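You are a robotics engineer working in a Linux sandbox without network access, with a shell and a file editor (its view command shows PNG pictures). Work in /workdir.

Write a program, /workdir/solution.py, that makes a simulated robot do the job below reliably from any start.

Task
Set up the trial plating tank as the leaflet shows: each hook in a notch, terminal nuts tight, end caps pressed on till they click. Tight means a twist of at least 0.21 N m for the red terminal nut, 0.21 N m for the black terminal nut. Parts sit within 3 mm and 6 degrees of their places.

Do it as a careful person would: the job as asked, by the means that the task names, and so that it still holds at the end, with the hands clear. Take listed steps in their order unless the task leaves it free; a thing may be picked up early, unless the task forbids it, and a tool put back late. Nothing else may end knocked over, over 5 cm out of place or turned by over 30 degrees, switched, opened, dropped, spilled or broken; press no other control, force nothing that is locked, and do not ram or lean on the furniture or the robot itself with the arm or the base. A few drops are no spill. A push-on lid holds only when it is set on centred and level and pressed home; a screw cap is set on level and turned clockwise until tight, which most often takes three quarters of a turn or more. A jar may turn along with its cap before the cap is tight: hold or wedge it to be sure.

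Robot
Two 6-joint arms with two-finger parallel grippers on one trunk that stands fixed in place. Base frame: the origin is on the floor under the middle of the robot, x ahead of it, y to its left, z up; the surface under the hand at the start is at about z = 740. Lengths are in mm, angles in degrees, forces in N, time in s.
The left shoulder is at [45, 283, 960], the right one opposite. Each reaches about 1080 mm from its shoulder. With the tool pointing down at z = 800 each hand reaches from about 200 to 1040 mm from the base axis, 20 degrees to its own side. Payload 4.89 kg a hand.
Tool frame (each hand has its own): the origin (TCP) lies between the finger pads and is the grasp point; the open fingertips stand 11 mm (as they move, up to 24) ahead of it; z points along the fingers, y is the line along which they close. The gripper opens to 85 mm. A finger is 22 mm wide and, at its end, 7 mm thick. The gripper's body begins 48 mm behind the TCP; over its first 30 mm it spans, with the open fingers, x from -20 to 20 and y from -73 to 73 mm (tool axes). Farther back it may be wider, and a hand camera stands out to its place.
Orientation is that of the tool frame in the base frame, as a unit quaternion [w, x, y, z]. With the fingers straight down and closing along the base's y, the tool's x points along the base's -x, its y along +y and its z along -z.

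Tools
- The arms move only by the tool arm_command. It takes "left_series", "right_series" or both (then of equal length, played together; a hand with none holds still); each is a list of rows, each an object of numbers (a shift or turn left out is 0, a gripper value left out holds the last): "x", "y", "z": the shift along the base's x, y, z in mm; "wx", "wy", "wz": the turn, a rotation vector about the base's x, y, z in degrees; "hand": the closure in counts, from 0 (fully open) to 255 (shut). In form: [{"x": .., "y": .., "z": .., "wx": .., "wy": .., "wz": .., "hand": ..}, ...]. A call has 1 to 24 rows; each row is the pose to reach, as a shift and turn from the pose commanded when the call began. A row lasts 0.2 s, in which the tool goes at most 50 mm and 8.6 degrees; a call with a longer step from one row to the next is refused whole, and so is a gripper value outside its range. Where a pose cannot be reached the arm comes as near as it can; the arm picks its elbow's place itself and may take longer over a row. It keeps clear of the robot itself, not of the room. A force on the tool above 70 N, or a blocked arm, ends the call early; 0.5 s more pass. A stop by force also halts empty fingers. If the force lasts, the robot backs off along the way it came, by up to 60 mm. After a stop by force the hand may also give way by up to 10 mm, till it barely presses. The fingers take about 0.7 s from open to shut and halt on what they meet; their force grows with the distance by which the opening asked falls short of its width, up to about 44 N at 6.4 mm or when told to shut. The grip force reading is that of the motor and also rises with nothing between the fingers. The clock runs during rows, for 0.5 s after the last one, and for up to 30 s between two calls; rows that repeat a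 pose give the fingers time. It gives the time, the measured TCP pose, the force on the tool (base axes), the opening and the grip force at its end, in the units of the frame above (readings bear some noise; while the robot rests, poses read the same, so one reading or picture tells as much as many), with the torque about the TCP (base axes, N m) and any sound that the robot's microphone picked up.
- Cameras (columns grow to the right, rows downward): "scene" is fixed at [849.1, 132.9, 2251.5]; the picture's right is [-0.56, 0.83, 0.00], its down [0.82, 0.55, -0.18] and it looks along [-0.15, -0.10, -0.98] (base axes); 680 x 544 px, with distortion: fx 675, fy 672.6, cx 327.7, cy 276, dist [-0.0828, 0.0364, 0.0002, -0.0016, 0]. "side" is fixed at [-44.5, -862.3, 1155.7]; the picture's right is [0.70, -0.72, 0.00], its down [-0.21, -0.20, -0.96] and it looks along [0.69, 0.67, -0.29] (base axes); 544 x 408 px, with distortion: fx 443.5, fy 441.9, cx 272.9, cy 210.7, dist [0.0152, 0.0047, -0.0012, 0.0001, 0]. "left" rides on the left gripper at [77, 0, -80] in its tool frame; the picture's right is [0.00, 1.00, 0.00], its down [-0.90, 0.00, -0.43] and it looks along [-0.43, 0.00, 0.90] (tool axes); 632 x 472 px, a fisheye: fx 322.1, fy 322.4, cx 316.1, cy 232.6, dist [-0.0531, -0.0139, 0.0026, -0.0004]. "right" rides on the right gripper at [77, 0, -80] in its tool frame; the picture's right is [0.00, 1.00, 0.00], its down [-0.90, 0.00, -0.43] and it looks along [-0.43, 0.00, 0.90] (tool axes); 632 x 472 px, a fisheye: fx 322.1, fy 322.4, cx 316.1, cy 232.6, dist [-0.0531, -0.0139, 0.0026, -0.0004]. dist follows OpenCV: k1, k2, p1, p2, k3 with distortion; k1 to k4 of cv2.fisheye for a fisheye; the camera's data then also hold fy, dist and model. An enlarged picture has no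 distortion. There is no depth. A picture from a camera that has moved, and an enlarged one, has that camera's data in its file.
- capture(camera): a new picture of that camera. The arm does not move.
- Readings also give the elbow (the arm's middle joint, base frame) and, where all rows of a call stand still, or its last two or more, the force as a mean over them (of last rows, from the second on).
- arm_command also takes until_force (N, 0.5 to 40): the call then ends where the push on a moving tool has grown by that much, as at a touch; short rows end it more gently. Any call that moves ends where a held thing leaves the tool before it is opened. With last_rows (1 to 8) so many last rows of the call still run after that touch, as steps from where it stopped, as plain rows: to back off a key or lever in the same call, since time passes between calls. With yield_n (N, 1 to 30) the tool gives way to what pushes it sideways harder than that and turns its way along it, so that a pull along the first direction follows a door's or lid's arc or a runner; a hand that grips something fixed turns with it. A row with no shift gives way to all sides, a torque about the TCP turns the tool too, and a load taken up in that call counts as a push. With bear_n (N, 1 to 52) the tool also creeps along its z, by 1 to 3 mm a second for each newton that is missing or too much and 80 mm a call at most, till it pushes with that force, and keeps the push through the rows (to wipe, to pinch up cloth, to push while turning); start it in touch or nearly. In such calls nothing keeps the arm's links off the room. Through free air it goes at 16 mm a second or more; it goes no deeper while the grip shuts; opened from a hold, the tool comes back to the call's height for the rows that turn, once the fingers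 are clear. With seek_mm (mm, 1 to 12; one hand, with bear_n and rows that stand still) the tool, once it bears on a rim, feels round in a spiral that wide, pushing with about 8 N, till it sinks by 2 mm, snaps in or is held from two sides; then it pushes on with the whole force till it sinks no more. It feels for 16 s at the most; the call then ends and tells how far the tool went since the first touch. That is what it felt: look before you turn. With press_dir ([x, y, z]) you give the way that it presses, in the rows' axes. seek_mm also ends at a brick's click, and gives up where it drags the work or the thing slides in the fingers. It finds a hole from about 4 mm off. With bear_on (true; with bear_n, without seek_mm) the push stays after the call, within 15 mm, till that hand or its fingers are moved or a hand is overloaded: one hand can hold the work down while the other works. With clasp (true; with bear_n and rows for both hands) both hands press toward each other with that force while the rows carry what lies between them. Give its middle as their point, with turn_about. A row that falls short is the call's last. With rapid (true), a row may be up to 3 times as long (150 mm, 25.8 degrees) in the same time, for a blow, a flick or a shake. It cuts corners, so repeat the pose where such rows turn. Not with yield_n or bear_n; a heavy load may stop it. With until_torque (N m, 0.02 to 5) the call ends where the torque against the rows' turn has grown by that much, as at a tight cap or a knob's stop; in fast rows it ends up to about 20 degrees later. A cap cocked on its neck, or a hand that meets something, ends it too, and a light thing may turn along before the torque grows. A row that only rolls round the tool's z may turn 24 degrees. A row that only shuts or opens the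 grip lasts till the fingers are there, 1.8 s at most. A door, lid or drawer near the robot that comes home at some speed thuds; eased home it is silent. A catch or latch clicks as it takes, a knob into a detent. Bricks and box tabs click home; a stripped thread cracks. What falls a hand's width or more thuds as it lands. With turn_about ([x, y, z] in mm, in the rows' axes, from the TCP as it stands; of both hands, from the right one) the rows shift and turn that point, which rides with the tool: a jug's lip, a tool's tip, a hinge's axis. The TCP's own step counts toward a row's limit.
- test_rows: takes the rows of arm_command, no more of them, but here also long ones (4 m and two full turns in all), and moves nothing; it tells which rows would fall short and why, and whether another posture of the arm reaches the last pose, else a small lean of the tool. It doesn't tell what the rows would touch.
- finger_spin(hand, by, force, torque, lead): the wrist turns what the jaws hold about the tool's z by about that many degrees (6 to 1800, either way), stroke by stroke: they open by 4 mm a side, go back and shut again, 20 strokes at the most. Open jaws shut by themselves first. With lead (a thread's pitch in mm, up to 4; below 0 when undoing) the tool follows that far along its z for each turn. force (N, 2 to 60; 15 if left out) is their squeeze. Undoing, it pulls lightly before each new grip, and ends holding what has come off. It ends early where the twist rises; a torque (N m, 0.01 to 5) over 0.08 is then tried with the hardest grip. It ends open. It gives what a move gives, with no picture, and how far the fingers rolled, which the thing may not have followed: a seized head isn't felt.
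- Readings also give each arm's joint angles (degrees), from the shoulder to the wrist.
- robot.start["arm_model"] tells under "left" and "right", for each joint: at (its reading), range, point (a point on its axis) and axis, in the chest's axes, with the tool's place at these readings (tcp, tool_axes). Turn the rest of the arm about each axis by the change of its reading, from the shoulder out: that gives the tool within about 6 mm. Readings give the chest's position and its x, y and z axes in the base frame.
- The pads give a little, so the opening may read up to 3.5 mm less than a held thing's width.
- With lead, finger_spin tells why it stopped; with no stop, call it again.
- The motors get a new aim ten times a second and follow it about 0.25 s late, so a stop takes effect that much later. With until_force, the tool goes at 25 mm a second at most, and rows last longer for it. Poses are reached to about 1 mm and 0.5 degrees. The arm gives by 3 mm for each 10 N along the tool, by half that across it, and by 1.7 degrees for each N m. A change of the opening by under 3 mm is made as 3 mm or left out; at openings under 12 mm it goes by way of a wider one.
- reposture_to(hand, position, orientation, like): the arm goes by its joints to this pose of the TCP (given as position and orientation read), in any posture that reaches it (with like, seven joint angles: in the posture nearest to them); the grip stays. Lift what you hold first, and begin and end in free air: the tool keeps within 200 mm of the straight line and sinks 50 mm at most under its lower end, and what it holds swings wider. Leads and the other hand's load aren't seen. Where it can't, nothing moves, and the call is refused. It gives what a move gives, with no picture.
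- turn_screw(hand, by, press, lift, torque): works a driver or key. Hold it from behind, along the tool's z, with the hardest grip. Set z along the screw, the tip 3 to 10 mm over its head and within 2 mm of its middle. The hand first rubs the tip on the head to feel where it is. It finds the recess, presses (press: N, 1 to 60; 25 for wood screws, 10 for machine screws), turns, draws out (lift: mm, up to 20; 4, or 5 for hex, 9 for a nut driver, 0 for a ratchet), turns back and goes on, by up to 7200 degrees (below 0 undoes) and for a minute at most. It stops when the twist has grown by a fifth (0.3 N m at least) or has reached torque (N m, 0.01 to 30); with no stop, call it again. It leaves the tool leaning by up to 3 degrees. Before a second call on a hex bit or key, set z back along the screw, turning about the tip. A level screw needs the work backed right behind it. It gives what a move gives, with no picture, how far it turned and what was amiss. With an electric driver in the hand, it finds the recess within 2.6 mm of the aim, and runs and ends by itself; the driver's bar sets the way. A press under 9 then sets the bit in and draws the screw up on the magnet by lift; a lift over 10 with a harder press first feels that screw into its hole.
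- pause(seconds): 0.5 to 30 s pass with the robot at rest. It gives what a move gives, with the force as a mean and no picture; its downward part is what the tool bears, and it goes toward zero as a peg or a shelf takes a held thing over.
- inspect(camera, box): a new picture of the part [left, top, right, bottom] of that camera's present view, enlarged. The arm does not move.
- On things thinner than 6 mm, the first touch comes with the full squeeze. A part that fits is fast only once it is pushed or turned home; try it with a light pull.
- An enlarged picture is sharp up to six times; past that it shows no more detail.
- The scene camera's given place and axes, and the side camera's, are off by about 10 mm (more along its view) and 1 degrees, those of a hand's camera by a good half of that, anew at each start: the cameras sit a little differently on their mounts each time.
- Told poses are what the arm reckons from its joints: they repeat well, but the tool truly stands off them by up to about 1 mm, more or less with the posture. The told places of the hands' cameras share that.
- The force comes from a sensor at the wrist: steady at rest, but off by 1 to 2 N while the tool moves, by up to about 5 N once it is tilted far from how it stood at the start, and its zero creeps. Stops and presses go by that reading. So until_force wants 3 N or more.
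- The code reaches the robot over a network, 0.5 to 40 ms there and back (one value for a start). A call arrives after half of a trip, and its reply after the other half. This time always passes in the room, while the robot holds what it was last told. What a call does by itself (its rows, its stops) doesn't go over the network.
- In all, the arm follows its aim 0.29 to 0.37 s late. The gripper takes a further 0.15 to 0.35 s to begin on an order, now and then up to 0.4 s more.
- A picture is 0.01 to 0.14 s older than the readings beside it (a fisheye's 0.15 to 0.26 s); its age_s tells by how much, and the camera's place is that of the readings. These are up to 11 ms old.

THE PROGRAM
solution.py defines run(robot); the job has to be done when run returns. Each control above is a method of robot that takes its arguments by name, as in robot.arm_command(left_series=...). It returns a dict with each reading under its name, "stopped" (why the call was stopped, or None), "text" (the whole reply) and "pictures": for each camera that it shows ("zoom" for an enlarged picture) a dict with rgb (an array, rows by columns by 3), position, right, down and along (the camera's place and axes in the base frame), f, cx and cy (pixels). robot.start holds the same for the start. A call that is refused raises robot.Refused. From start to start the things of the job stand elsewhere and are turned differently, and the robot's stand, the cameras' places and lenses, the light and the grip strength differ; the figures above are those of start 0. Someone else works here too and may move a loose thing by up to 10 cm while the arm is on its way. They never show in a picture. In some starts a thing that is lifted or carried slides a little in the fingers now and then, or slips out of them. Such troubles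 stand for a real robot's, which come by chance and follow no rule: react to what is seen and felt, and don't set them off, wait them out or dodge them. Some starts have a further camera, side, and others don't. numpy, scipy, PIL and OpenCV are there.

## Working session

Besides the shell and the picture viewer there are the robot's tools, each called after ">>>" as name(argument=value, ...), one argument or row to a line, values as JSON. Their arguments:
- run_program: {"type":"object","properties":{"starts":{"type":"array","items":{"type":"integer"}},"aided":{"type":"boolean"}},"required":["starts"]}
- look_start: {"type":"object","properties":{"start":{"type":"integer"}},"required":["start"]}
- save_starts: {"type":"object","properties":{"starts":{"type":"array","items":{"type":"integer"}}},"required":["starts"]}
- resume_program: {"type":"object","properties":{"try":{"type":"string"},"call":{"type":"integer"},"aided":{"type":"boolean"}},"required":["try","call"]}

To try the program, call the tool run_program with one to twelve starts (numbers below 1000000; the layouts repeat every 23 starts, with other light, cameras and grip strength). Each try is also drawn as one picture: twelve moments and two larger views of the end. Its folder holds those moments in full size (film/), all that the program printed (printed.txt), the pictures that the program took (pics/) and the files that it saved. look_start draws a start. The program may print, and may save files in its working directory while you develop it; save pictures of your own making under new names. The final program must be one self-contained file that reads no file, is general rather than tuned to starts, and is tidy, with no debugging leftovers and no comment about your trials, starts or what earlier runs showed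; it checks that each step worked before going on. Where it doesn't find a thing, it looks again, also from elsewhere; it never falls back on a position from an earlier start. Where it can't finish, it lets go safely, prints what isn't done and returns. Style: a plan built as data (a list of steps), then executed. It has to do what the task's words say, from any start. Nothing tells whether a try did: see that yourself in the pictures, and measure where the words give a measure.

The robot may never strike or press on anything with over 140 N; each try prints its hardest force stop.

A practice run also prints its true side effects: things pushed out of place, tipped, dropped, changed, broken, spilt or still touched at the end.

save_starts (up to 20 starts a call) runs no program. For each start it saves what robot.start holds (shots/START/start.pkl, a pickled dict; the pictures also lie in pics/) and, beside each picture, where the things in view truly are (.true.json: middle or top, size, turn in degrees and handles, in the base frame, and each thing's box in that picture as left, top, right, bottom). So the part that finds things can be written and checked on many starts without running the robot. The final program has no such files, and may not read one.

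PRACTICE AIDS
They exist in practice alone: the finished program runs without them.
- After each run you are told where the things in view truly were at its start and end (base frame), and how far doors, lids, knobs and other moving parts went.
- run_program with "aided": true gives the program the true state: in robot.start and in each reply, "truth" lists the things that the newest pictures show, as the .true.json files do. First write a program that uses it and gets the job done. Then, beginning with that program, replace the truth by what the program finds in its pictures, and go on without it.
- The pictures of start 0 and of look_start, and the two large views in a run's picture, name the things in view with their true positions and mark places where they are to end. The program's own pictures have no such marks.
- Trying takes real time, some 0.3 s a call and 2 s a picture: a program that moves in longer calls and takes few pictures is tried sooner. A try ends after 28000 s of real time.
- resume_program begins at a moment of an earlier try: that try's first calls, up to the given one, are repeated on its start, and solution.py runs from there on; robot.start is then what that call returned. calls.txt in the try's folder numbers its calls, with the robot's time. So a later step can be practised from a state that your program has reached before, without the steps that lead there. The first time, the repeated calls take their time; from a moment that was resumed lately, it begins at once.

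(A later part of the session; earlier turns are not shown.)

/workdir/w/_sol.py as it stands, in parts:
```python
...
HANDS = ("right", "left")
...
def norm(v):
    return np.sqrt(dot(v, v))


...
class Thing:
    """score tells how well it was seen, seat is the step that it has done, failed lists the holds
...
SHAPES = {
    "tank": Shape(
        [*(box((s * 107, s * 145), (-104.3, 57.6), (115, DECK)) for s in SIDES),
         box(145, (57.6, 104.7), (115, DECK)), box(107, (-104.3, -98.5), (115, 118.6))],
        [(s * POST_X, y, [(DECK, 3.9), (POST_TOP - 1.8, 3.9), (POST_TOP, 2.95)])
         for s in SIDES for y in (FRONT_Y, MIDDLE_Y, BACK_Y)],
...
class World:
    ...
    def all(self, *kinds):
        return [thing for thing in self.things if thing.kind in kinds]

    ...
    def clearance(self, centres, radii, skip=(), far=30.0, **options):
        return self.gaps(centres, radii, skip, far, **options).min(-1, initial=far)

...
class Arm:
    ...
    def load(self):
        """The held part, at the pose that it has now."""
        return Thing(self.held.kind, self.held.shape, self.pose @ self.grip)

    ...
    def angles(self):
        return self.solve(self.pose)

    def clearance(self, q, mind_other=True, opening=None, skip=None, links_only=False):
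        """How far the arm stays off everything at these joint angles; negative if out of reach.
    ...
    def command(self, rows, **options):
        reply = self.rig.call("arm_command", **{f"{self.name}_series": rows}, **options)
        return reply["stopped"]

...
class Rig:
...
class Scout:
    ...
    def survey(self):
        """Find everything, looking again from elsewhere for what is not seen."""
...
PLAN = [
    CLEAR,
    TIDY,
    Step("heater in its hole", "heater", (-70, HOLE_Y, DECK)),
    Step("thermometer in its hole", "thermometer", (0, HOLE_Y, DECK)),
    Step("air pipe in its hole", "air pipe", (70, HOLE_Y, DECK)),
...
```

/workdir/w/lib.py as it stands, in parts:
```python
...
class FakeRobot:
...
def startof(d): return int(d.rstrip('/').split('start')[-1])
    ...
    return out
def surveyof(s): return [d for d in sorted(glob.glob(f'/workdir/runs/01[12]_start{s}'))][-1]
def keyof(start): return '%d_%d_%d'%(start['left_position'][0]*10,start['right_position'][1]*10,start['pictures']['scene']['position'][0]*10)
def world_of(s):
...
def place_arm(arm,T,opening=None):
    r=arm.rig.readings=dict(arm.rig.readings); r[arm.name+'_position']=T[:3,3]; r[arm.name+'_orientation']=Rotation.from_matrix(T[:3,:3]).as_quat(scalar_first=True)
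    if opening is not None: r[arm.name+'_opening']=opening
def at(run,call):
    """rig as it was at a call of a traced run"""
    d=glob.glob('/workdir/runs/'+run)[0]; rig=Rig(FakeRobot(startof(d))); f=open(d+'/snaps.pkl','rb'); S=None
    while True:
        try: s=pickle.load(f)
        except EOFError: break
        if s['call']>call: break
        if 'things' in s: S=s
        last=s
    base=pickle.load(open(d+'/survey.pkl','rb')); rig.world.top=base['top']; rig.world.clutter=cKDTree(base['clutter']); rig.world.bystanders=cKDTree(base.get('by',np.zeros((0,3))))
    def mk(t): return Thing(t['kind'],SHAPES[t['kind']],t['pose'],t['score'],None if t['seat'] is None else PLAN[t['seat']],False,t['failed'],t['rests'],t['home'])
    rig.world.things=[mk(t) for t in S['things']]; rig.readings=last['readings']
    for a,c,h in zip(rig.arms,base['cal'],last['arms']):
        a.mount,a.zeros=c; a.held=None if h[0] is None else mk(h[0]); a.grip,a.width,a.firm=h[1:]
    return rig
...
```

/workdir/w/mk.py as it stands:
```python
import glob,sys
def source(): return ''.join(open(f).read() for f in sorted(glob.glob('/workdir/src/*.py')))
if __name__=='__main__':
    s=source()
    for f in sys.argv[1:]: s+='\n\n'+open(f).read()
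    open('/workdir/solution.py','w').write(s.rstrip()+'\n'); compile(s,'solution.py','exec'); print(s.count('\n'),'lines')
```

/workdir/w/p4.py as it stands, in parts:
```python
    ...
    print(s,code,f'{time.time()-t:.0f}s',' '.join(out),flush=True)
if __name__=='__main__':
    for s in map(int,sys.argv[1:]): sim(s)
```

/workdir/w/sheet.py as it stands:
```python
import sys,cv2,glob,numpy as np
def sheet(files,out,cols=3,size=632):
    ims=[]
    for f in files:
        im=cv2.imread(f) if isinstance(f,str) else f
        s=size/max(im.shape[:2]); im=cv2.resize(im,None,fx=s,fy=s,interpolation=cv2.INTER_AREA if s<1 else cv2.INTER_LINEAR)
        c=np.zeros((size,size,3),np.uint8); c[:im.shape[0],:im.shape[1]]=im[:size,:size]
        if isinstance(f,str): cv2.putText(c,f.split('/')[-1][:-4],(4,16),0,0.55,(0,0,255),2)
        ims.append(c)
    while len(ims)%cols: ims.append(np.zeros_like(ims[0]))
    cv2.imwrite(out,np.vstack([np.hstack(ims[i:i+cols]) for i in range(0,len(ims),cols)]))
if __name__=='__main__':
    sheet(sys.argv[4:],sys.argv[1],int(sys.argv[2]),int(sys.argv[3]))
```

```bash
cd /workdir && cat src/80_work.py src/90_job.py
```

```text
# ---------------------------------------------------------------------------------------------
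# Carrying the moves out
# ---------------------------------------------------------------------------------------------

MOVES_PER_STEP = 40
NUT_TORQUE, NUT_PITCH = 0.3, 1.25
ENTERED = {"red nut": 11.5, "black nut": 11.5, "cap": 5.5, "panel": 3.5, "anode": 3.5}


def probes(kind, height):
    """Sideways shifts to try when a part is stopped at a height over its seat."""
    if kind in HANGERS:
        return np.outer((0, 1, -1, 2, -2), 1.2 * EY if height > 9 else 2 * EX)
    return np.vstack([0 * EZ, 1.5 * bearing(np.arange(0, 360, 90)), 2.7 * bearing(np.arange(30, 390, 60))])


class Worker:
    def __init__(self, rig, scout):
        self.rig, self.scout, self.world = rig, scout, rig.world
        self.inspector, self.dead_ends, self.hitches, self.unseated = Inspector(rig, scout), 0, 0, 0
        self.actions = {"pick": self.pick, "draw": self.pick, "pass": self.hand_over, "rest": self.put_down,
                        "seat": self.seat, "slide": self.slide}

    @property
    def carrier(self):
        return next((arm for arm in self.rig.arms if arm.held), None)

    @property
    def displaced(self):
        return [thing for thing in self.world.things if thing.home is not None]

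    @property
    def baffled(self):
        """Have so many moves failed that things are hardly as they are thought to be?"""
        return self.hitches >= 4

    @cached_property
    def cramped(self):
        return [part for part in self.world.loose if hemmed_in(self.rig, part)]

    def done(self, step):
        if step is CLEAR:
            return not any(part in self.world.things and not part.rests for part in self.cramped)
        return not self.displaced if step is TIDY else any(thing.seat is step for thing in self.world.things)

    def do(self, step):
        """Make moves until a step is done, and any before it that have come undone. A move that
        fails is mistrusted from then on."""
        trouble, self.dead_ends, self.hitches, moves = "too many moves", 0, 0, 0
        while moves < MOVES_PER_STEP + 8 * self.unseated:
            move, moves = NO_MOVE, moves + 1
            try:
                self.mind_load()
                if self.done(step) and not self.carrier:
                    return
                due = next(one for one in PLAN if one is step or one.kind and not self.done(one))
                move = centring(self.rig, uncovering(self.rig, self.next_move(due)))
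                if move.action:
                    self.actions[move.action](move, due)
                elif due is TIDY:
                    return
            except Setback as setback:
                trouble = setback
                if move.action:
                    move.part.failed.append(move.hold)
                    dropped = self.carrier and not self.carrier.holds
                    self.hitches += 0 if dropped else 2 if move.action == "seat" else 1
        if step.kind:
            raise Impasse(f"{step.label}: {trouble}")

    def next_move(self, step):
        arm = self.carrier
        if arm:
            seats = arm.firm and arm.held.kind == step.kind and not (self.done(step) or self.world.strays or self.baffled)
            return Planner(self.rig, arm.held, step if seats else None).onward(arm, inverse(arm.grip), arm.width)
        if step is CLEAR:
            part = next(part for part in self.cramped if part in self.world.things and not part.rests)
            move = making_room(self.rig, part)
            if not move.action or len(part.failed) > 5:
                self.cramped.remove(part)
            return move
        if step is TIDY:
            return cheapest(returning(self.rig, fixture) for fixture in self.displaced)
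        if self.baffled:
            self.hitches = 0
            self.scout.take_stock(step.place)
        parts = [part for part in self.world.loose if part.kind == step.kind]
        for part in parts:
            if part.kind not in SMALL and self.inspector.sits(part.pose, step):
                part.seat = step
                return NO_MOVE
        if self.world.strays:
            parts = self.world.strays
            best = cheapest(fishing(self.rig, part, step) for part in parts)
        else:
            best = cheapest(Planner(self.rig, part, step).picking() for part in parts)
            if best.cost > COSTLY:
                best = next((move for move in (making_room(self.rig, part) for part in parts) if move.action), best)
        if not best.action:
            self.look_again(step.kind, parts)
        return best

    def look_again(self, kind, parts):
        """No move was found: see whether the parts and the clutter lie otherwise than thought, or find further parts."""
        self.dead_ends += 1
        if self.dead_ends > 4:
            raise Impasse(f"no {kind} can be got at" if parts else f"no further {kind} was found")
        for part in parts:
            self.scout.confirm(part)
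        if kind in self.scout.missing():
            self.scout.search(kind, self.world.tank.middle)
        elif self.dead_ends > 1:
            self.scout.note_clutter(Finder(self.world, self.scout.overview(50)))

    def mind_load(self):
        """Notice a part that has slipped, and look for it if it has left the fingers."""
        arm = self.carrier
        if arm and not arm.holds:
            part, arm.held, arm.snagged = arm.load, None, False
            arm.back_off()
            arm.reopen(WIDE_OPEN)
            self.scout.search(part.kind, part.middle)
        elif arm and abs(arm.opening - arm.width) > 4:
            arm.width, arm.firm = round(arm.opening), False
        elif arm and arm.snagged:
            self.lift_clear(arm)

    def wind_up(self):
        """Put down what is in hand, put back what was slid aside, and take the hands away."""
        self.do(TIDY)
        if self.carrier:
            with suppress(Setback):
                self.carrier.creep(moved(self.carrier.pose, -400 * EZ), 4)
            with suppress(Setback):
                self.let_go(self.carrier, GAPE)
        for arm in 2 * self.rig.arms:
            arm.park()

    # --- taking hold and letting go

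    def approach(self, move):
        move.arm.other.park()
        move.arm.reopen(move.width + move.gape)
        move.arm.travel(move.part.pose @ move.hold @ shift(z=-STAND_OFF))

    def take(self, move, T):
        """Go in from the stand-off and close the fingers on the part at its pose, or come out again."""
        arm, tool = move.arm, T @ move.hold
        arm.settle(tool @ shift(z=-STAND_OFF))
        left = arm.creep(tool, 8, 4)
        if (arm.creep(tool, 4, 1) if 1 < left < 8 else left) < 2.5:
            arm.spread(0)
            if (1 if move.skewed else move.width - 3.5) < arm.opening < move.width + 3:
                arm.width = round(arm.opening) if move.skewed else move.width
                return
            arm.spread(move.width + move.gape)
        arm.creep(tool @ shift(z=-STAND_OFF), 15)
        raise Setback(f"the fingers did not get hold of the {move.part.kind}")

    def note_grip(self, move, T):
        """The part that was at this pose is now held, midway between the pads."""
        arm = move.arm
        arm.held, arm.grip, arm.firm = move.part, inverse(arm.pose) @ T, not move.skewed
        arm.grip[1, 3] = inverse(move.hold)[1, 3]

    def let_go(self, arm, gape):
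        """Open the fingers and draw them back. Gives the part, which stays where it is."""
        part, arm.held = arm.held, None
        part.pose = arm.pose @ arm.grip
        self.world.things.append(part)
        arm.spread(arm.width + gape)
        arm.back_off()
        return part

    def regauge(self, arm, arms=None, guesses=()):
        """Measure the grip afresh. Tells whether it is as the last move was planned for."""
        before = arm.load.pose
        views = self.inspector.pictures(arms or self.inspector.post_watcher(arm), arm.load)
        if not self.inspector.gauge(arm, views, guesses):
            arm.firm = False
            return False
        return alike(before, arm.load.pose)

    # --- the moves

    def pick(self, move, step):
        arm, part = move.arm, move.part
        self.approach(move)
        if not self.inspector.sight(arm, part) and not part.confirmed:
            part.confirmed = self.scout.confirm(part)
            if not (part.confirmed and alike(part.pose, move.pose, 8, 180)):
                self.scout.mind_rack(move.pose[:3, 3])
            return
        part.confirmed = False
        if not alike(part.pose, move.pose, 5, 12):
            return
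        try:
            self.take(move, part.pose)
            self.draw_out(move, step)
        except Setback:
            if not arm.held:
                self.scout.mind_rack(part.middle)
                self.scout.confirm(part)
            raise
        if arm.held and move.action == "draw":
            self.let_go(arm, move.gape).failed.append(move.hold)
            self.scout.confirm(part)
        elif arm.held and (move.skewed or not self.inspector.unshifted(arm)):
            self.regauge(arm, guesses=[arm.load.pose @ squared(move.hold, arm.width)])
            if part.kind in BARS and differ(part.pose, arm.load.pose)[1] > 10:
                self.lift_clear(arm)

    def lift_clear(self, arm):
        """A bar that has swung in the fingers may lean on its far end: raise it till it hangs."""
        arm.snagged = False
        arm.other.park()
        arm.travel(moved(arm.pose, 120 * EZ))
        self.regauge(arm)

    def draw_out(self, move, step):
        """Take the gripped part along its way out; if it sticks, put it back. A cap that sticks on
        its peg is fast, and a nut that sticks on its post has only to be tightened."""
        arm, part = move.arm, move.part
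        self.world.things.remove(part)
        self.note_grip(move, part.pose)
        if part.seat:
            self.unfasten(arm)
        way = [arm.pose]
        for corner in moved(way[0], move.way_out):
            if arm.creep(corner, 12) > 4:
                for T in way[::-1]:
                    arm.creep(T, 8)
                fast = part.kind in SMALL and part.kind == step.kind and self.inspector.on_post(part, step)
                if fast and part.kind in NUTS:
                    self.tighten(arm, part.pose, 0)
                self.let_go(arm, GAPE if fast else move.gape)
                if not fast:
                    raise Setback(f"the {part.kind} did not come free")
                part.pose, part.seat = self.world.tank.pose @ shift(*step.place), step
                return
            way.append(corner)

    def unfasten(self, arm):
        """Free the gripped part of its seat: a cap is pulled off and a nut unscrewed."""
        arm.held.seat, self.unseated = None, min(self.unseated + 1, 30)
        if arm.held.kind == "cap":
            arm.creep(moved(arm.pose, 25 * EZ), 40, 2)
        for _ in range(4 if arm.held.kind in NUTS else 0):
            self.rig.call("finger_spin", hand=arm.name, by=-1050, force=40, torque=1, lead=-NUT_PITCH)
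            if arm.opening < arm.width + 1:
                break
        arm.spread(0)

    def hand_over(self, move, step):
        taker, giver = move.arm, move.arm.other
        taker.reopen(move.width + GAPE)
        giver.travel(move.pose @ inverse(giver.grip))
        taker.travel(move.pose @ move.hold @ shift(z=-STAND_OFF))
        if self.regauge(giver, [giver, taker]):
            T = giver.load.pose
            self.take(move, T)
            self.note_grip(move, T)
            giver.held = None
            giver.spread(giver.width + GAPE)
            giver.back_off()

    def put_down(self, move, step):
        arm = move.arm
        arm.other.park()
        arm.travel(moved(move.pose, 60 * EZ) @ move.hold)
        if arm.firm and not self.inspector.unshifted(arm) and not self.regauge(arm):
            return
        arm.other.park()
        if arm.creep(moved(move.pose, 10 * EZ) @ move.hold, 5) < 3:
            arm.creep(moved(move.pose, -6 * EZ) @ move.hold, 4, 1.5)
        part = self.let_go(arm, GAPE)
        part.failed, part.rests = [], part.rests + 1
        self.scout.confirm(part)

    def slide(self, move, step):
        arm, fixture = move.arm, move.part
        self.approach(move)
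        try:
            self.take(move, fixture.pose)
            grip = inverse(arm.pose) @ fixture.pose
            fixture.home = fixture.pose if fixture.home is None else fixture.home
            with suppress(Setback):
                arm.creep(move.pose @ inverse(grip), 40 if fixture.kind == "tank" else 25, 4)
            arm.relax()
            self.world.carry(fixture, pose(fixture.pose[:3, :3], [*(arm.pose @ grip)[:2, 3], fixture.pose[2, 3]]))
            arm.spread(move.width + move.gape)
            arm.back_off()
        finally:
            self.scout.relocate(fixture)
        if alike(fixture.pose, fixture.home, *IN_PLACE):
            fixture.home = None
        for part in self.world.loose:
            if (part.kind == step.kind or step is CLEAR and part in self.cramped) and fixture.distance(part.middle)[0] < 160:
                self.scout.confirm(part)

    def seat(self, move, step):
        arm, part, spot = move.arm, move.part, move.pose[:3, 3]
        hover, tool = moved(move.pose, (step.entry + HOVER) * EZ), move.pose @ move.hold
        arm.travel(hover @ move.hold)
        self.rig.heard, rolls = "", tool @ turn(EZ, np.arange(0, 360 if step.kind in NUTS else 1, 60))
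        arm.claims = [*rolls[arm.reaches(rolls)], tool @ shift(z=-STAND_OFF), moved(tool, step.entry / 2 * EZ)]
        try:
            arms = self.inspector.post_watcher(arm, spot)
            seat = self.aim(arm, arms, move.pose, step)
            if seat is not None and step.kind in HANGERS:
                for height in (step.entry, 27):
                    arm.creep(moved(seat, height * EZ + 5 * seat[:3, 1]) @ inverse(arm.grip), 6)
                seat = self.aim(arm, arms, move.pose, step)
            if seat is not None:
                seat = self.insert(arm, seat @ shift(y=-0.5 * (step.kind in HANGERS)), step, move.drop)
                self.finish(arm, arms, seat, move.pose, step)
        finally:
            arm.claims = []
            if arm.held and arm.holds and arm.load.pose[2, 3] < hover[2, 3] - 10:
                arm.creep(moved(arm.pose, (hover[2, 3] - arm.load.pose[2, 3]) * EZ), 15)

    # --- seating

    def aim(self, arm, arms, seat, step):
        """Measure the part in hand and its seat. Gives the pose that this arm has to bring the
        part to, or None if things have shifted so that the move must be planned anew."""
        tank, before = self.world.tank, arm.load.pose
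        views = self.inspector.pictures(arms, arm.load, seat[:3, 3])
        drift = self.inspector.align(views, self.inspector.base(step), seat[:3, 3])
        if drift is None:
            self.scout.relocate(tank)
            self.scout.mind_rack()
            return None
        if differ(drift @ seat, seat)[0] > 3:
            self.world.carry(tank, drift @ tank.pose)
            return None
        arm.firm = self.inspector.gauge(arm, views)
        if not (arm.firm and alike(before, arm.load.pose)):
            return None
        if step.kind in SMALL and not self.inspector.verify(self.inspector.bar_at(step), views):
            return None
        if step.kind in SMALL:
            arm.grip = pose(frame(-EZ, arm.grip[:3, 0]), arm.grip[:3, 3])
        return drift @ seat

    def lower(self, arm, seat, step, drop):
        """Let the part straight down over a seat till it touches. Gives its height then."""
        hold, heights, bottom = inverse(arm.grip), [arm.load.pose[2, 3] - seat[2, 3]], drop or -2.5
        arm.settle(moved(seat, heights[0] * EZ) @ hold)
        while heights[-1] > bottom:
            near = heights[-1] < 24 or step.kind in INSTRUMENTS and -22 < heights[-1] - step.entry < 8
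            heights.append(max(bottom, heights[-1] - (1.5 if near else 5)))
        arm.feel(moved(seat, np.outer(heights, EZ)) @ hold, 5)
        return arm.load.pose[2, 3] - seat[2, 3]

    def insert(self, arm, seat, step, drop):
        """Bring the part down into its seat, feeling round where it is stopped. Gives the seat as felt."""
        height, entered = self.lower(arm, seat, step, drop), max(ENTERED.get(step.kind, 6), drop + 1.5)
        while height > entered:
            for aside in probes(step.kind, height):
                arm.line(moved(arm.pose, (seat[2, 3] + height + 4 - arm.load.pose[2, 3]) * EZ))
                reached = self.lower(arm, seat @ shift(*aside), step, drop)
                if reached < max(height - 3, entered):
                    seat, height = seat @ shift(*aside), reached
                    break
            else:
                arm.creep(moved(arm.pose, 30 * EZ), 15)
                raise Setback(f"the {step.kind} does not go into its seat")
        return seat

    def finish(self, arm, arms, felt, seat, step):
        """Fasten the part if need be, let go of it and check it."""
        if step.kind in NUTS:
            self.tighten(arm, felt, 1200)
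        part = self.let_go(arm, GAPE if step.kind in NUTS else 10)
        if step.kind == "cap" and not self.press_home(arm, felt):
            self.scout.confirm(part)
            raise Setback("the cap did not click")
        part.pose, part.seat, part.failed, arm.claims = seat, step, [], []
        if step.kind not in SMALL:
            self.inspector.verify(part, self.inspector.pictures(arms, part, seat[:3, 3]))

    def tighten(self, arm, seat, least):
        """Screw the nut down till the twist is reached, with the tool on the post's axis from the
        second stroke on. If that takes less than the least turn, it is cocked and is taken off again."""
        turn_made = 0
        for by in (150, 1050, 1050, 1050, 1050):
            reply = self.rig.call("finger_spin", hand=arm.name, by=by, force=20, torque=NUT_TORQUE, lead=NUT_PITCH)
            turn_made += reply["fingers rolled"]
            if "torque asked for" in (reply["stopped"] or ""):
                break
            arm.settle(pose(arm.pose[:3, :3], [*seat[:2, 3], arm.pose[2, 3]]), 0.6)
        else:
            self.scout.confirm(self.let_go(arm, GAPE))
            raise Setback("the nut did not get tight")
        if turn_made < least:
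            self.rig.call("finger_spin", hand=arm.name, by=-turn_made - 360, force=30, lead=-NUT_PITCH)
            raise Setback("the nut went on askew")

    def press_home(self, arm, seat):
        """Press on the cap with the shut fingertips. Tells whether it has clicked."""
        above = arm.pose
        top = pose(above[:3, :3], seat[:3, 3] + EZ * (SHAPES["cap"].bounds[1, 2] + finger_reach(0)))
        arm.spread(0)
        arm.creep(moved(top, 7 * EZ), 5)
        for force in (28, 40):
            arm.creep(moved(top, -16 * EZ), force, 1)
            arm.follow(between(arm.pose, moved(arm.pose, 5 * EZ)))
            if "snap" in self.rig.heard:
                break
        arm.follow(between(arm.pose, above, 30))
        return "snap" in self.rig.heard


# ---------------------------------------------------------------------------------------------
# The job, in the leaflet's order
# ---------------------------------------------------------------------------------------------

ON_BAR, IN_NOTCH = DECK + BAR_END, DECK + 10.7
CLEAR = Step("parts that lie too near the tank moved into the open while it is empty")
TIDY = Step("whatever was slid aside back in its place")
PLAN = [
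    CLEAR,
    TIDY,
    Step("heater in its hole", "heater", (-70, HOLE_Y, DECK)),
    Step("thermometer in its hole", "thermometer", (0, HOLE_Y, DECK)),
    Step("air pipe in its hole", "air pipe", (70, HOLE_Y, DECK)),
    Step("front anode bar", "anode bar", (0, FRONT_Y, DECK)),
    Step("cathode bar", "cathode bar", (0, MIDDLE_Y, DECK)),
    Step("back anode bar", "anode bar", (0, BACK_Y, DECK)),
    Step("front red nut", "red nut", (POST_X, FRONT_Y, ON_BAR)),
    Step("black nut", "black nut", (-POST_X, MIDDLE_Y, ON_BAR)),
    Step("back red nut", "red nut", (POST_X, BACK_Y, ON_BAR)),
    Step("front end cap", "cap", (-POST_X, FRONT_Y, ON_BAR)),
    Step("middle end cap", "cap", (POST_X, MIDDLE_Y, ON_BAR)),
    Step("back end cap", "cap", (-POST_X, BACK_Y, ON_BAR)),
    *(Step(f"panel at {x} mm", "panel", (x, MIDDLE_Y, IN_NOTCH)) for x in (-60, 0, 60)),
    *(Step(f"{name} anode at {x} mm", "anode", (x, y, IN_NOTCH))
      for name, y in (("front", FRONT_Y), ("back", BACK_Y)) for x in (-40, 40)),
    TIDY,
]


def run(robot):
    rig = Rig(robot)
    scout = Scout(rig)
    worker = Worker(rig, scout)
    try:
        scout.survey()
        for _ in range(3):
            for step in PLAN:
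                worker.do(step)
            worker.inspector.review()
            scout.mind_rack()
            if all(map(worker.done, PLAN)):
                break
    except (Setback, Impasse) as trouble:
        print(f"Stopped early: {trouble}.")
    worker.wind_up()
    left = [step.label for step in PLAN[2:] if not worker.done(step)]
    print(f"Not done: {', '.join(left)}." if left else "The tank is set up.")
```

```bash
cd /workdir && cat src/78_inspect.py; grep -n claims src/*.py
```

```text
# ---------------------------------------------------------------------------------------------
# Measuring parts in the fingers and in their seats
# ---------------------------------------------------------------------------------------------

ON_BENCH, LEVEL = (4, 4, 0.7, 1, 1, 5), (4, 4, 0.05, 0.01, 0.01, 1)
CLOSING_IN, PLAIN = (2, 1.2, 0.7, 0.5), 0.33


def some_points(thing, count=40):
    return apply(thing.pose, thing.shape.points[::max(1, len(thing.shape.points) // count)])


def slips(part, pads, views, others):
    """The likeliest poses that a part may have slid and swung to between the pads."""
    steps, thin = np.arange(-12, 13, 3), max(1, len(part.shape.points) // 60)
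    shifts = np.array([(x, 0, z) for x in steps for z in steps if np.hypot(x, z) < 13]) @ pads[:3, :3].T
    swings = np.arange(-30, 31, 10) if part.kind in SMALL else np.arange(-60, 61, 4)
    swung, found = pads @ turn(EY, swings) @ inverse(pads) @ part.pose, np.zeros((len(swings), len(shifts)))
    for (k, T), view in itertools.product(enumerate(swung), views):
        points, tangents = visible_edges(part.shape, T, view, others, thin)
        inner = view.holds(apply(T, points), 60)
        found[k] += np.nan_to_num(glance(points[inner], tangents[inner], moved(T, shifts), view, 1.8)) / (1 + 10 / (inner.sum() + 0.1))
    return distinct(moved(swung[:, None], shifts).reshape(-1, 4, 4)[np.argsort(-found.ravel())], part.shape, 4)


class Inspector:
    """A hand's own camera tells little along its line of sight, so the other hand's looks on from the side."""

    def __init__(self, rig, scout):
        self.rig, self.scout, self.world = rig, scout, rig.world

    def sight(self, arm, part):
        """Is a part still where it was seen? Mends its pose."""
        view = arm.picture(some_points(part), 30)
        T, tally = fit(part.shape, part.pose, [view], self.world.without(part), CLOSING_IN, ON_BENCH)
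        there = support(tally) > PLAIN and norm(apply(T, part.shape.middle) - part.middle) < 3
        part.pose = rolled(part.kind, T, [view], self.world.without(part)) if there else part.pose
        return there

    def unshifted(self, arm):
        """Does the part sit in the fingers as it did, as far as the hand's own camera can tell?"""
        part, view = arm.load, arm.picture(some_points(arm.load), 30)
        T, tally = fit(part.shape, part.pose, [view], self.world.things, CLOSING_IN, (2, 0.7, 1, 1, 3, 1), arm.pose[:3, :3])
        return support(tally) > 0.4 and alike(T, part.pose)

    def post_watcher(self, arm, spot=None):
        """Send the other arm to see the part in this one's hand, and a spot too. Gives the arms that see it."""
        points = frame_points = some_points(arm.load)
        if spot is not None:
            points, frame_points = (np.vstack([points, disc(spot + 2 * EZ, radius)]) for radius in (15, 50))
        own_eye = (arm.pose @ arm.mount)[:3, 3]
        for T in self.scout.viewpoints(arm.other, points, frame_points, 2, [own_eye], (), arm.hand)[0]:
            with suppress(Setback):
                arm.other.travel(T)
                return [arm, arm.other]
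        arm.other.park()
        return [arm]

    def pictures(self, arms, part, spot=None):
        points = some_points(part) if spot is None else np.vstack([some_points(part), disc(spot, 45)])
        return [arm.picture(points, 30) for arm in arms]

    def gauge(self, arm, views, guesses=()):
        """Measure how the part sits in the fingers. Tells whether it was seen."""
        part, others, pads = arm.load, self.world.things, arm.pose @ shift(z=finger_reach(arm.width) - 5)
        slack = (4, 0.7, 4, 1.5, 3, 1.5) if part.kind in SMALL else (8, 1, 8, 10, 20, 10)
        slack = slack if len(views) > 1 else (2, 0.7, 1, 1, 4, 1)
        mirrored = twins(part.kind, part.pose)[1:2] if part.kind in HANGERS and len(views) > 1 else ()
        found = [fit(part.shape, T, views, others, CLOSING_IN, slack, pads[:3, :3], pads[:3, 3])
                 for T in (part.pose, *guesses, *mirrored, *slips(part, pads, views, others))]
        scores = [support(tally) - 0.04 * bool(k) for k, (_, tally) in enumerate(found)]
        if max(scores) > PLAIN:
            arm.grip = inverse(arm.pose) @ rolled(part.kind, found[np.argmax(scores)][0], views, others)
        return max(scores) > PLAIN

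    def bar_at(self, step):
        return next((bar for bar in self.world.all(*BARS) if bar.seat and bar.seat.place[1] == step.place[1]), None)

    def base(self, step):
        """What the seat of a step is measured from."""
        return step.kind in HANGERS and self.bar_at(step) or self.world.tank

    def align(self, views, base, spot):
        """Make the views agree with the first about where a base stands, round a spot. Gives how far
        that is from where it was thought to be, or None if it is not seen."""
        others = self.world.without(base) + [arm.load for arm in self.rig.arms if arm.held]
        T, tally = fit(base.shape, base.pose, views, others, (2.5, 1.5, 0.8, 0.5), LEVEL, pivot=spot)
        if support(tally) < PLAIN:
            return None
        seen = [fit(base.shape, T, [view], others, CLOSING_IN[1:], (1, 1, 0.05, 0.01, 0.01, 0.1), pivot=spot)[0] for view in views]
        for view, its in zip(views, seen):
            view.pose = seen[0] @ inverse(its) @ view.pose
        return seen[0] @ inverse(base.pose)

    def sits(self, T, step):
        """Is this pose of a part well within what is allowed for the place of a step?"""
        local = inverse(self.world.tank.pose @ shift(*step.place)) @ T
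        angle = angle_between(local[:3, 2], EZ) if len(step.turns) > 2 else min(differ(local, turn(EZ, a))[1] for a in step.turns)
        return norm(local[:3, 3]) < 2.6 and angle < 5

    def on_post(self, part, step):
        local = inverse(self.world.tank.pose @ shift(*step.place)) @ part.pose
        return norm(local[:2, 3]) < 3 and local[2, 3] < (4 if part.kind == "cap" else 10) and local[2, 2] > 0.99

    def shows_seated(self, part, views):
        drift = self.align(views, self.base(part.seat), part.pose[:3, 3])
        if drift is None:
            return False
        T, tally = fit(part.shape, drift @ part.pose, views, self.world.without(part), CLOSING_IN, (3, 3, 3, 3, 3, 8),
                       pivot=part.pose[:3, 3])
        T = rolled(part.kind, T, views, self.world.without(part))
        return support(tally) > PLAIN - 0.05 and self.sits(inverse(drift) @ T, part.seat)

    def verify(self, part, views):
        """Is a part in its seat? Looks from further sides if these views leave a doubt; if amiss, it counts as loose."""
        if not self.shows_seated(part, views):
            frame_points = np.vstack([some_points(part), disc(part.pose[:3, 3], 50)])
            if not self.shows_seated(part, self.scout.look(some_points(part), 4, frame_points, (), (part,))):
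                part.seat = None
                self.scout.confirm(part)
        return bool(part.seat)

    def review(self):
        """Check again all that merely hangs or stands in its seat."""
        parts = [part for part in self.world.all(*INSTRUMENTS, *HANGERS) if part.seat]
        tops = np.array([apply(part.pose, (0, 0, part.shape.bounds[1, 2])) for part in parts])
        views = self.scout.look(tops + EZ, 4, some_points(self.world.tank))
        for part in parts:
            self.verify(part, views)


src/40_arm.py:39:    if it is known well enough to seat the part. claims are tool poses that the other arm keeps off."""
src/40_arm.py:49:        self.held, self.grip, self.width, self.firm, self.snagged, self.claims = None, None, 0.0, False, False, []
src/40_arm.py:159:        others, sizes = self.other.balls(self.other.solve(np.array([self.other.pose, *self.other.claims])))
src/80_work.py:306:        arm.claims = [*rolls[arm.reaches(rolls)], tool @ shift(z=-STAND_OFF), moved(tool, step.entry / 2 * EZ)]
src/80_work.py:318:            arm.claims = []
src/80_work.py:379:        part.pose, part.seat, part.failed, arm.claims = seat, step, [], []
```

```bash
cd /workdir && export OMP_NUM_THREADS=1 OPENBLAS_NUM_THREADS=1; cat > w/q31.py <<'E'
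from lib import *
def stream(d):
    rig=Rig(FakeRobot(startof(d))); f=open(d+'/snaps.pkl','rb')
    base=pickle.load(open(d+'/survey.pkl','rb')); rig.world.top=base['top']; rig.world.clutter=cKDTree(base['clutter'])
    def mk(t): return Thing(t['kind'],SHAPES[t['kind']],t['pose'],t['score'],None if t['seat'] is None else PLAN[t['seat']],False,t['failed'],t['rests'],t['home'])
    for a,c in zip(rig.arms,base['cal']): a.mount,a.zeros=c
    prev=None
    while True:
        try: s=pickle.load(f)
        except EOFError: break
        if 'things' in s:
            if any(t['kind']=='unseen' for t in s['things']): prev=None; continue
            rig.world.things=[mk(t) for t in s['things']]
        if not rig.world.all('tank'): continue
        for a,h in zip(rig.arms,s['arms']):
            a.held=None if h[0] is None else mk(h[0]); a.grip,a.width,a.firm=h[1:]
        if prev is not None: yield rig,prev,s
        prev=s
if __name__=='__main__':
  for d in sorted(glob.glob('/workdir/runs/'+sys.argv[1])):
    n=0; out=[]
    for rig,p,s in stream(d):
        if s['name']!='arm_command' or s['opts']: continue
        for a in rig.arms:
            if norm(np.subtract(p['readings'][a.name+'_position'],s['readings'][a.name+'_position']))>90:
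                n+=1; c=[]
                for r in (p,s):
                    rig.readings=r['readings']; c.append(a.clearance(a.angles[None])[0])
                if min(c)<0: out.append(f"c{s['call']}{a.name[0]}{'/'+a.held.kind if a.held else ''}:{c[0]:.0f},{c[1]:.0f}")
    print(d[-12:],n,' '.join(out))
E
cd w && time python3 q31.py '031*'
```

```text
031_start103 173 
031_start105 247 
031_start106 173 
031_start108 188 
031_start112 411 c944l:30,-18 c945l:-18,30
031_start113 135 
031_start115 246 
031_start116 206 
031_start118 170 
031_start122 254 c254r/thermometer:-2,1 c841r/panel:-3,30
031_start133 175 
031_start156 169 
real	0m8.093s
user	0m7.994s
sys	0m0.072s
```

```bash
cd /workdir && export OMP_NUM_THREADS=1 OPENBLAS_NUM_THREADS=1; python3 w/calls.py 031_start112 2128 2140 left 2>&1 | cut -c1-230; grep -n " c21[2-5][0-9] " runs/031_start112/trace.txt | cut -c1-200; cat src/00_head.py
```

```text
2129 arm_c {} l[336.3 485.3 829.3] z[-24  18 -95] o52.0 F[-0.7 -0.3  0.9] q[-27  -4   0 146 134 106 -64]  
2130 arm_c {} l[334.9 485.  829.5] z[-23  17 -96] o52.0 F[-0.6 -0.3  0.8] q[-28  -5   0 147 134 105 -64]  
2131 arm_c {} l[336.2 485.2 829.5] z[-24  18 -95] o52.0 F[-0.7 -0.8  0.8] q[-27  -4   0 146 134 106 -64]  
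2132 arm_c {'until_force': 8} l[318.  497.3 763.1] z[-25  17 -95] o52.0 F[-0.7 -0.5  1.1] q[-31   9   0 153 155 106 -67]  
2133 arm_c {'until_force': 4} l[319.6 497.3 762.9] z[-23  18 -95] o52.4 F[-1.7  0.4  3.3] q[-31  10   0 153 156 106 -68]  
2134 arm_c {} l[319.8 496.7 765.3] z[-24  17 -96] o37.9 F[ 0.  -0.4 -1.4] q[-31   9   0 153 155 106 -68] stopped in row 1 (left hand): the force on the tool passed i 
2135 arm_c {'until_force': 12} l[320.  497.7 834.9] z[-23  18 -96] o37.9 F[-0.1  0.1 -1.2] q[-31  -8   0 149 134 106 -68]  
2136 pause {'seconds': 0.5} l[320.  497.7 834.8] z[-23  18 -96] o37.9 F[-0.1 -0.4 -1.3] q[-31  -8   0 149 134 106 -68]  
2138 arm_c {} l[320.  497.6 834.8] z[-23  18 -96] o37.9 F[ 0.   0.  -1.7] q[-31  -8   0 149 134 106 -68]  
2139 arm_c {} l[319.8 497.8 834.8] z[-23  18 -96] o37.9 F[-0.7  0.2 -1.3] q[-31  -8   0 149 134 106 -68]  
2140 pause {'seconds': 0.5} l[319.9 497.7 834.8] z[-23  18 -96] o37.9 F[-0.8 -0.1 -1.6] q[-31  -8   0 149 134 106 -68]  
418:4225 c2123  align 0.68 [0.4, 1.0] [[0.3, 0.1]]
419:4225 c2123  shows_seated True 0.52 [-0.4, -0.9, -0.1, -0.9, -0.2, 0.0] n113
420:4225 c2123 STEP 18 back anode at 40 mm
421:4225 c2123 > pick pick anode l c5.0 w38 tip[0, 7, -90] rel60 tilt17 at[385, 447, 755] back anode at 40 mm
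422:4240 c2128  sight True 0.71 [0.2, -0.4, -0.2] n114
423:4249 c2134  STOPPED arm_command stopped in row 1 (left hand): the force on the tool passed its limit at 70 N (the readings are from after the stop); the commanded pose is now the measured one
424:4254 c2137  unshifted False 0.26 37.90 n115
425:4265 c2142  gauge 2 0.55 0.56 [-0.7, -0.1, 0.2, -0.1, -0.7, -0.6] n116
426:4265 c2142 > hand_over pass anode r c3.0 w23 tip[0, 0, -10] rel0 tilt55 at[429, -24, 936] back anode at 40 mm
427:4287 c2150  gauge 2 0.57 0.57 [-0.3, 0.2, -0.0, 0.8, -0.5, 0.5] n117
428:4301 c2158 > seat seat anode r c0.0 w23 tip[0, 0, -10] rel0 tilt0 at[657, -20, 873] back anode at 40 mm
"""Set up the trial plating tank as its leaflet shows.

The hand cameras calibrate themselves on a survey of the bench. Edges seen from several sides are
raised to 3-D lines, and models of the parts and fixtures are fitted to them. A list of steps then
takes each part to its seat: look, choose a grip that suits both ends (by way of the bench or the
other hand where none does), carry, seat by feel, and look again to check.

Lengths are in mm, angles in degrees, forces in N. A pose is a 4 x 4 matrix in the base frame.
"""
import itertools
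from contextlib import contextmanager, suppress
from dataclasses import dataclass, field, replace
from functools import cache, cached_property, partial

import cv2
import numpy as np
from scipy.sparse.csgraph import connected_components, dijkstra
from scipy.spatial import cKDTree
from scipy.spatial.distance import cdist
from scipy.spatial.transform import Rotation

HANDS = ("right", "left")
EX, EY, EZ = np.eye(3)


class Setback(Exception):
    """A move or a check did not work out; the step may be tried again."""


class Impasse(Exception):
    """The job cannot be carried further."""


# ---------------------------------------------------------------------------------------------
# Poses
# ---------------------------------------------------------------------------------------------

def dot(a, b):
    return np.einsum("...i,...i", a, b)


def cross(a, b):
    a, b = np.asarray(a), np.asarray(b)
    return a[..., [1, 2, 0]] * b[..., [2, 0, 1]] - a[..., [2, 0, 1]] * b[..., [1, 2, 0]]


def norm(v):
    return np.sqrt(dot(v, v))


def unit(v):
    v = np.asarray(v, float)
    return v / np.maximum(norm(v), 1e-12)[..., None]


def pose(rotation=None, position=(0, 0, 0)):
    rotation = np.eye(3) if rotation is None else np.asarray(rotation, float)
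    position = np.asarray(position, float)
    out = np.zeros(np.broadcast_shapes(rotation.shape[:-2], position.shape[:-1]) + (4, 4))
    out[..., :3, :3], out[..., :3, 3], out[..., 3, 3] = rotation, position, 1
    return out


def shift(x=0.0, y=0.0, z=0.0):
    return pose(None, (x, y, z))


def turn(axis, degrees):
    """Turn (or turns, for an array of angles) about an axis through the origin."""
    vectors = np.multiply.outer(np.radians(degrees), unit(axis))
    matrices = Rotation.from_rotvec(vectors.reshape(-1, 3)).as_matrix()
    return pose(matrices.reshape(vectors.shape[:-1] + (3, 3)))


def inverse(T):
    R = np.swapaxes(T[..., :3, :3], -1, -2)
    return pose(R, -(R @ T[..., :3, 3:])[..., 0])


def apply(T, points):
    return np.asarray(points, float) @ np.swapaxes(T[..., :3, :3], -1, -2) + (
        T[..., None, :3, 3] if T.ndim > 2 else T[:3, 3])


def moved(T, by):
    return pose(T[..., :3, :3], T[..., :3, 3] + by)


def rotvec(R):
    return np.degrees(Rotation.from_matrix(R).as_rotvec())


def frame(z, x):
    """Rotation whose z axis is z and whose x axis is as near to x as can be."""
    z = unit(z)
    y = unit(cross(z, x))
    return np.stack([cross(y, z), y, z + 0 * y], axis=-1)


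def heading(T):
    return np.degrees(np.arctan2(T[1, 0], T[0, 0]))


def bearing(degrees):
    a = np.radians(degrees)
    return np.stack([np.cos(a), np.sin(a), 0 * a], axis=-1)


def angle_between(a, b):
    return np.degrees(np.arccos(np.clip(dot(unit(a), unit(b)), -1, 1)))


def differ(A, B):
    """How far apart two poses are: the shift and the turn."""
    return norm(A[:3, 3] - B[:3, 3]), norm(rotvec(A[:3, :3] @ B[:3, :3].T))


def alike(A, B, distance=3.0, angle=4.0):
    return bool(np.less(differ(A, B), (distance, angle)).all())


def between(A, B, step=8.0, step_angle=4.0):
    """Poses along the straight way from A to B, without A."""
    d, w = B[:3, 3] - A[:3, 3], rotvec(B[:3, :3] @ A[:3, :3].T)
    n = int(max(1, np.ceil(norm(d) / step), np.ceil(norm(w) / step_angle)))
    s = np.arange(1, n + 1)[:, None] / n
    return pose(Rotation.from_rotvec(np.radians(w) * s).as_matrix() @ A[:3, :3], A[:3, 3] + d * s)
```

```bash
cd /workdir && export OMP_NUM_THREADS=1 OPENBLAS_NUM_THREADS=1; cat > w/q32.py <<'E'
from lib import *
tot=0
for d in sorted(glob.glob('/workdir/runs/03[01]*')+glob.glob('/workdir/runs/029*')):
    f=open(d+'/snaps.pkl','rb'); S=[]
    while True:
        try: s=pickle.load(f); s.pop('things',None); S.append(s)
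        except EOFError: break
    for i,s in enumerate(S):
        if s['opts']!={'until_force':8}: continue
        j=i+1
        if S[j]['opts']=={'until_force':4}: j+=1
        for h in HANDS:
            R=lambda k,key: np.array(S[k]['readings'][h+'_'+key])
            if 55<norm(R(i,'position')-R(i-1,'position'))<75 and R(j-1,'opening')-R(j,'opening')>3 and not S[j]['opts'] and S[j]['name']=='arm_command':
                z=Rotation.from_quat(R(i,'orientation'),scalar_first=True).as_matrix()[:,2]
                g=R(j-1,'ft_force')-R(i-1,'ft_force'); g2=R(j,'ft_force')-R(i-1,'ft_force'); tot+=1
                if norm(g)>1.8 or norm(g2)>14: print(d[-12:],S[j]['call'],h[0],R(j,'position').round(),'before %.1f (%.1f) after %.1f (%.1f)'%(-g@z,norm(g),-g2@z,norm(g2)),R(j-1,'opening'),R(j,'opening'),(S[j]['readings']['stopped'] or '')[:20])
print(tot)
E
cd w && time python3 q32.py
```

```text
/029_start77 312 l [786. 262. 767.] before 3.7 (4.3) after 5.8 (6.7) 27.2 14.0 
/029_start78 373 l [555. 183. 772.] before 1.4 (2.9) after 0.3 (0.8) 27.6 14.0 
/029_start79 267 l [868. 352. 771.] before 1.6 (2.1) after 1.7 (3.0) 45.6 32.0 
/029_start80 344 l [715. 281. 879.] before 1.5 (1.9) after 1.8 (2.2) 38.1 24.0 
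/029_start82 1136 r [ 498. -288.  763.] before 2.5 (3.1) after 4.5 (7.0) 37.2 23.5 
/029_start84 398 l [710. 384. 880.] before 0.1 (2.3) after 0.1 (1.1) 37.9 23.6 
/029_start84 498 l [673. 503. 768.] before 3.6 (3.6) after 5.5 (6.2) 27.6 13.9 
/029_start84 588 l [ 632. -226.  776.] before 1.5 (1.8) after 1.6 (2.0) 40.8 26.8 
/029_start84 659 l [ 557. -190.  772.] before 0.5 (2.1) after 0.6 (1.2) 32.4 18.0 
/029_start87 774 r [ 597. -322.  774.] before 1.4 (1.9) after 2.2 (2.5) 38.4 20.1 
/029_start87 888 r [ 762. -548.  764.] before 1.8 (1.9) after 2.6 (2.7) 52.0 37.6 
/029_start87 1154 r [ 804. -324.  766.] before 1.8 (1.8) after 4.3 (4.4) 51.7 38.1 
030_start110 569 l [448. 250. 764.] before 2.6 (2.6) after 3.4 (3.9) 28.8 14.8 
030_start110 1296 r [ 806. -328.  765.] before 3.8 (3.9) after 6.5 (7.6) 52.1 38.1 
030_start110 1336 r [ 806. -327.  764.] before 2.7 (3.1) after 5.8 (7.9) 52.1 38.1 
/030_start90 680 l [396.  36. 959.] before 1.6 (1.9) after 1.8 (2.4) 38.1 23.5 
/030_start92 778 r [ 675. -291.  781.] before 2.6 (2.7) after 1.6 (1.7) 27.2 19.9 
/030_start92 1077 l [276. 224. 766.] before 4.3 (4.6) after 7.2 (7.8) 34.0 19.9 
/030_start93 400 r [392. 107. 966.] before 0.5 (2.0) after 1.3 (2.9) 45.5 32.0 
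/030_start93 1012 l [422. -83. 766.] before 1.8 (1.9) after 5.0 (5.4) 34.0 20.1 
/030_start94 337 l [673. 384. 766.] before 2.2 (2.7) after 2.8 (3.4) 26.9 13.9 
/030_start94 360 l [693. 387. 766.] before 2.5 (2.5) after 3.8 (4.4) 26.5 13.9 
/030_start96 523 r [502.  70. 766.] before 1.2 (1.9) after 0.4 (0.5) 33.9 26.9 
/030_start97 333 r [457.  32. 766.] before 2.9 (2.9) after 3.9 (4.2) 27.6 14.0 
/030_start98 821 r [ 571. -316.  766.] before 1.0 (1.8) after 0.7 (1.5) 41.1 28.1 
031_start103 338 r [678. 111. 776.] before 1.1 (2.0) after 1.1 (1.7) 27.2 14.1 
031_start105 389 r [ 833. -330.  779.] before 1.9 (2.1) after 1.7 (1.9) 33.6 20.0 
031_start105 1052 l [602. -23. 761.] before 1.4 (2.3) after 1.8 (3.7) 32.4 17.6 
031_start108 1006 r [ 639. -293.  764.] before 4.5 (4.9) after 8.3 (9.2) 51.5 38.0 
031_start108 1145 r [ 669. -575.  764.] before 2.7 (2.8) after 7.4 (8.2) 51.5 38.0 
031_start112 2134 l [320. 497. 765.] before 1.9 (2.9) after -2.0 (2.3) 52.4 37.9 stopped in row 1 (le
031_start115 696 l [574. 436. 774.] before 2.9 (4.2) after 2.9 (3.9) 40.8 28.0 
031_start115 810 l [ 560. -260.  770.] before -0.2 (2.5) after 0.0 (2.4) 32.4 17.6 
031_start115 966 r [ 676. -291.  781.] before 0.7 (2.0) after 0.0 (1.2) 26.8 20.0 
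031_start115 1279 r [ 805. -388.  772.] before 2.7 (3.1) after 13.4 (15.1) 68.4 38.0 
031_start122 244 r [615. 320. 763.] before 2.1 (2.6) after 2.6 (3.8) 19.6 5.9 
031_start122 829 r [ 891. -376.  766.] before 1.6 (1.9) after 5.5 (6.3) 52.2 38.1 
031_start156 1072 r [ 808. -328.  764.] before 6.7 (7.0) after 7.4 (9.3) 52.4 38.0 
1151
real	0m2.155s
user	0m1.874s
sys	0m0.093s
```

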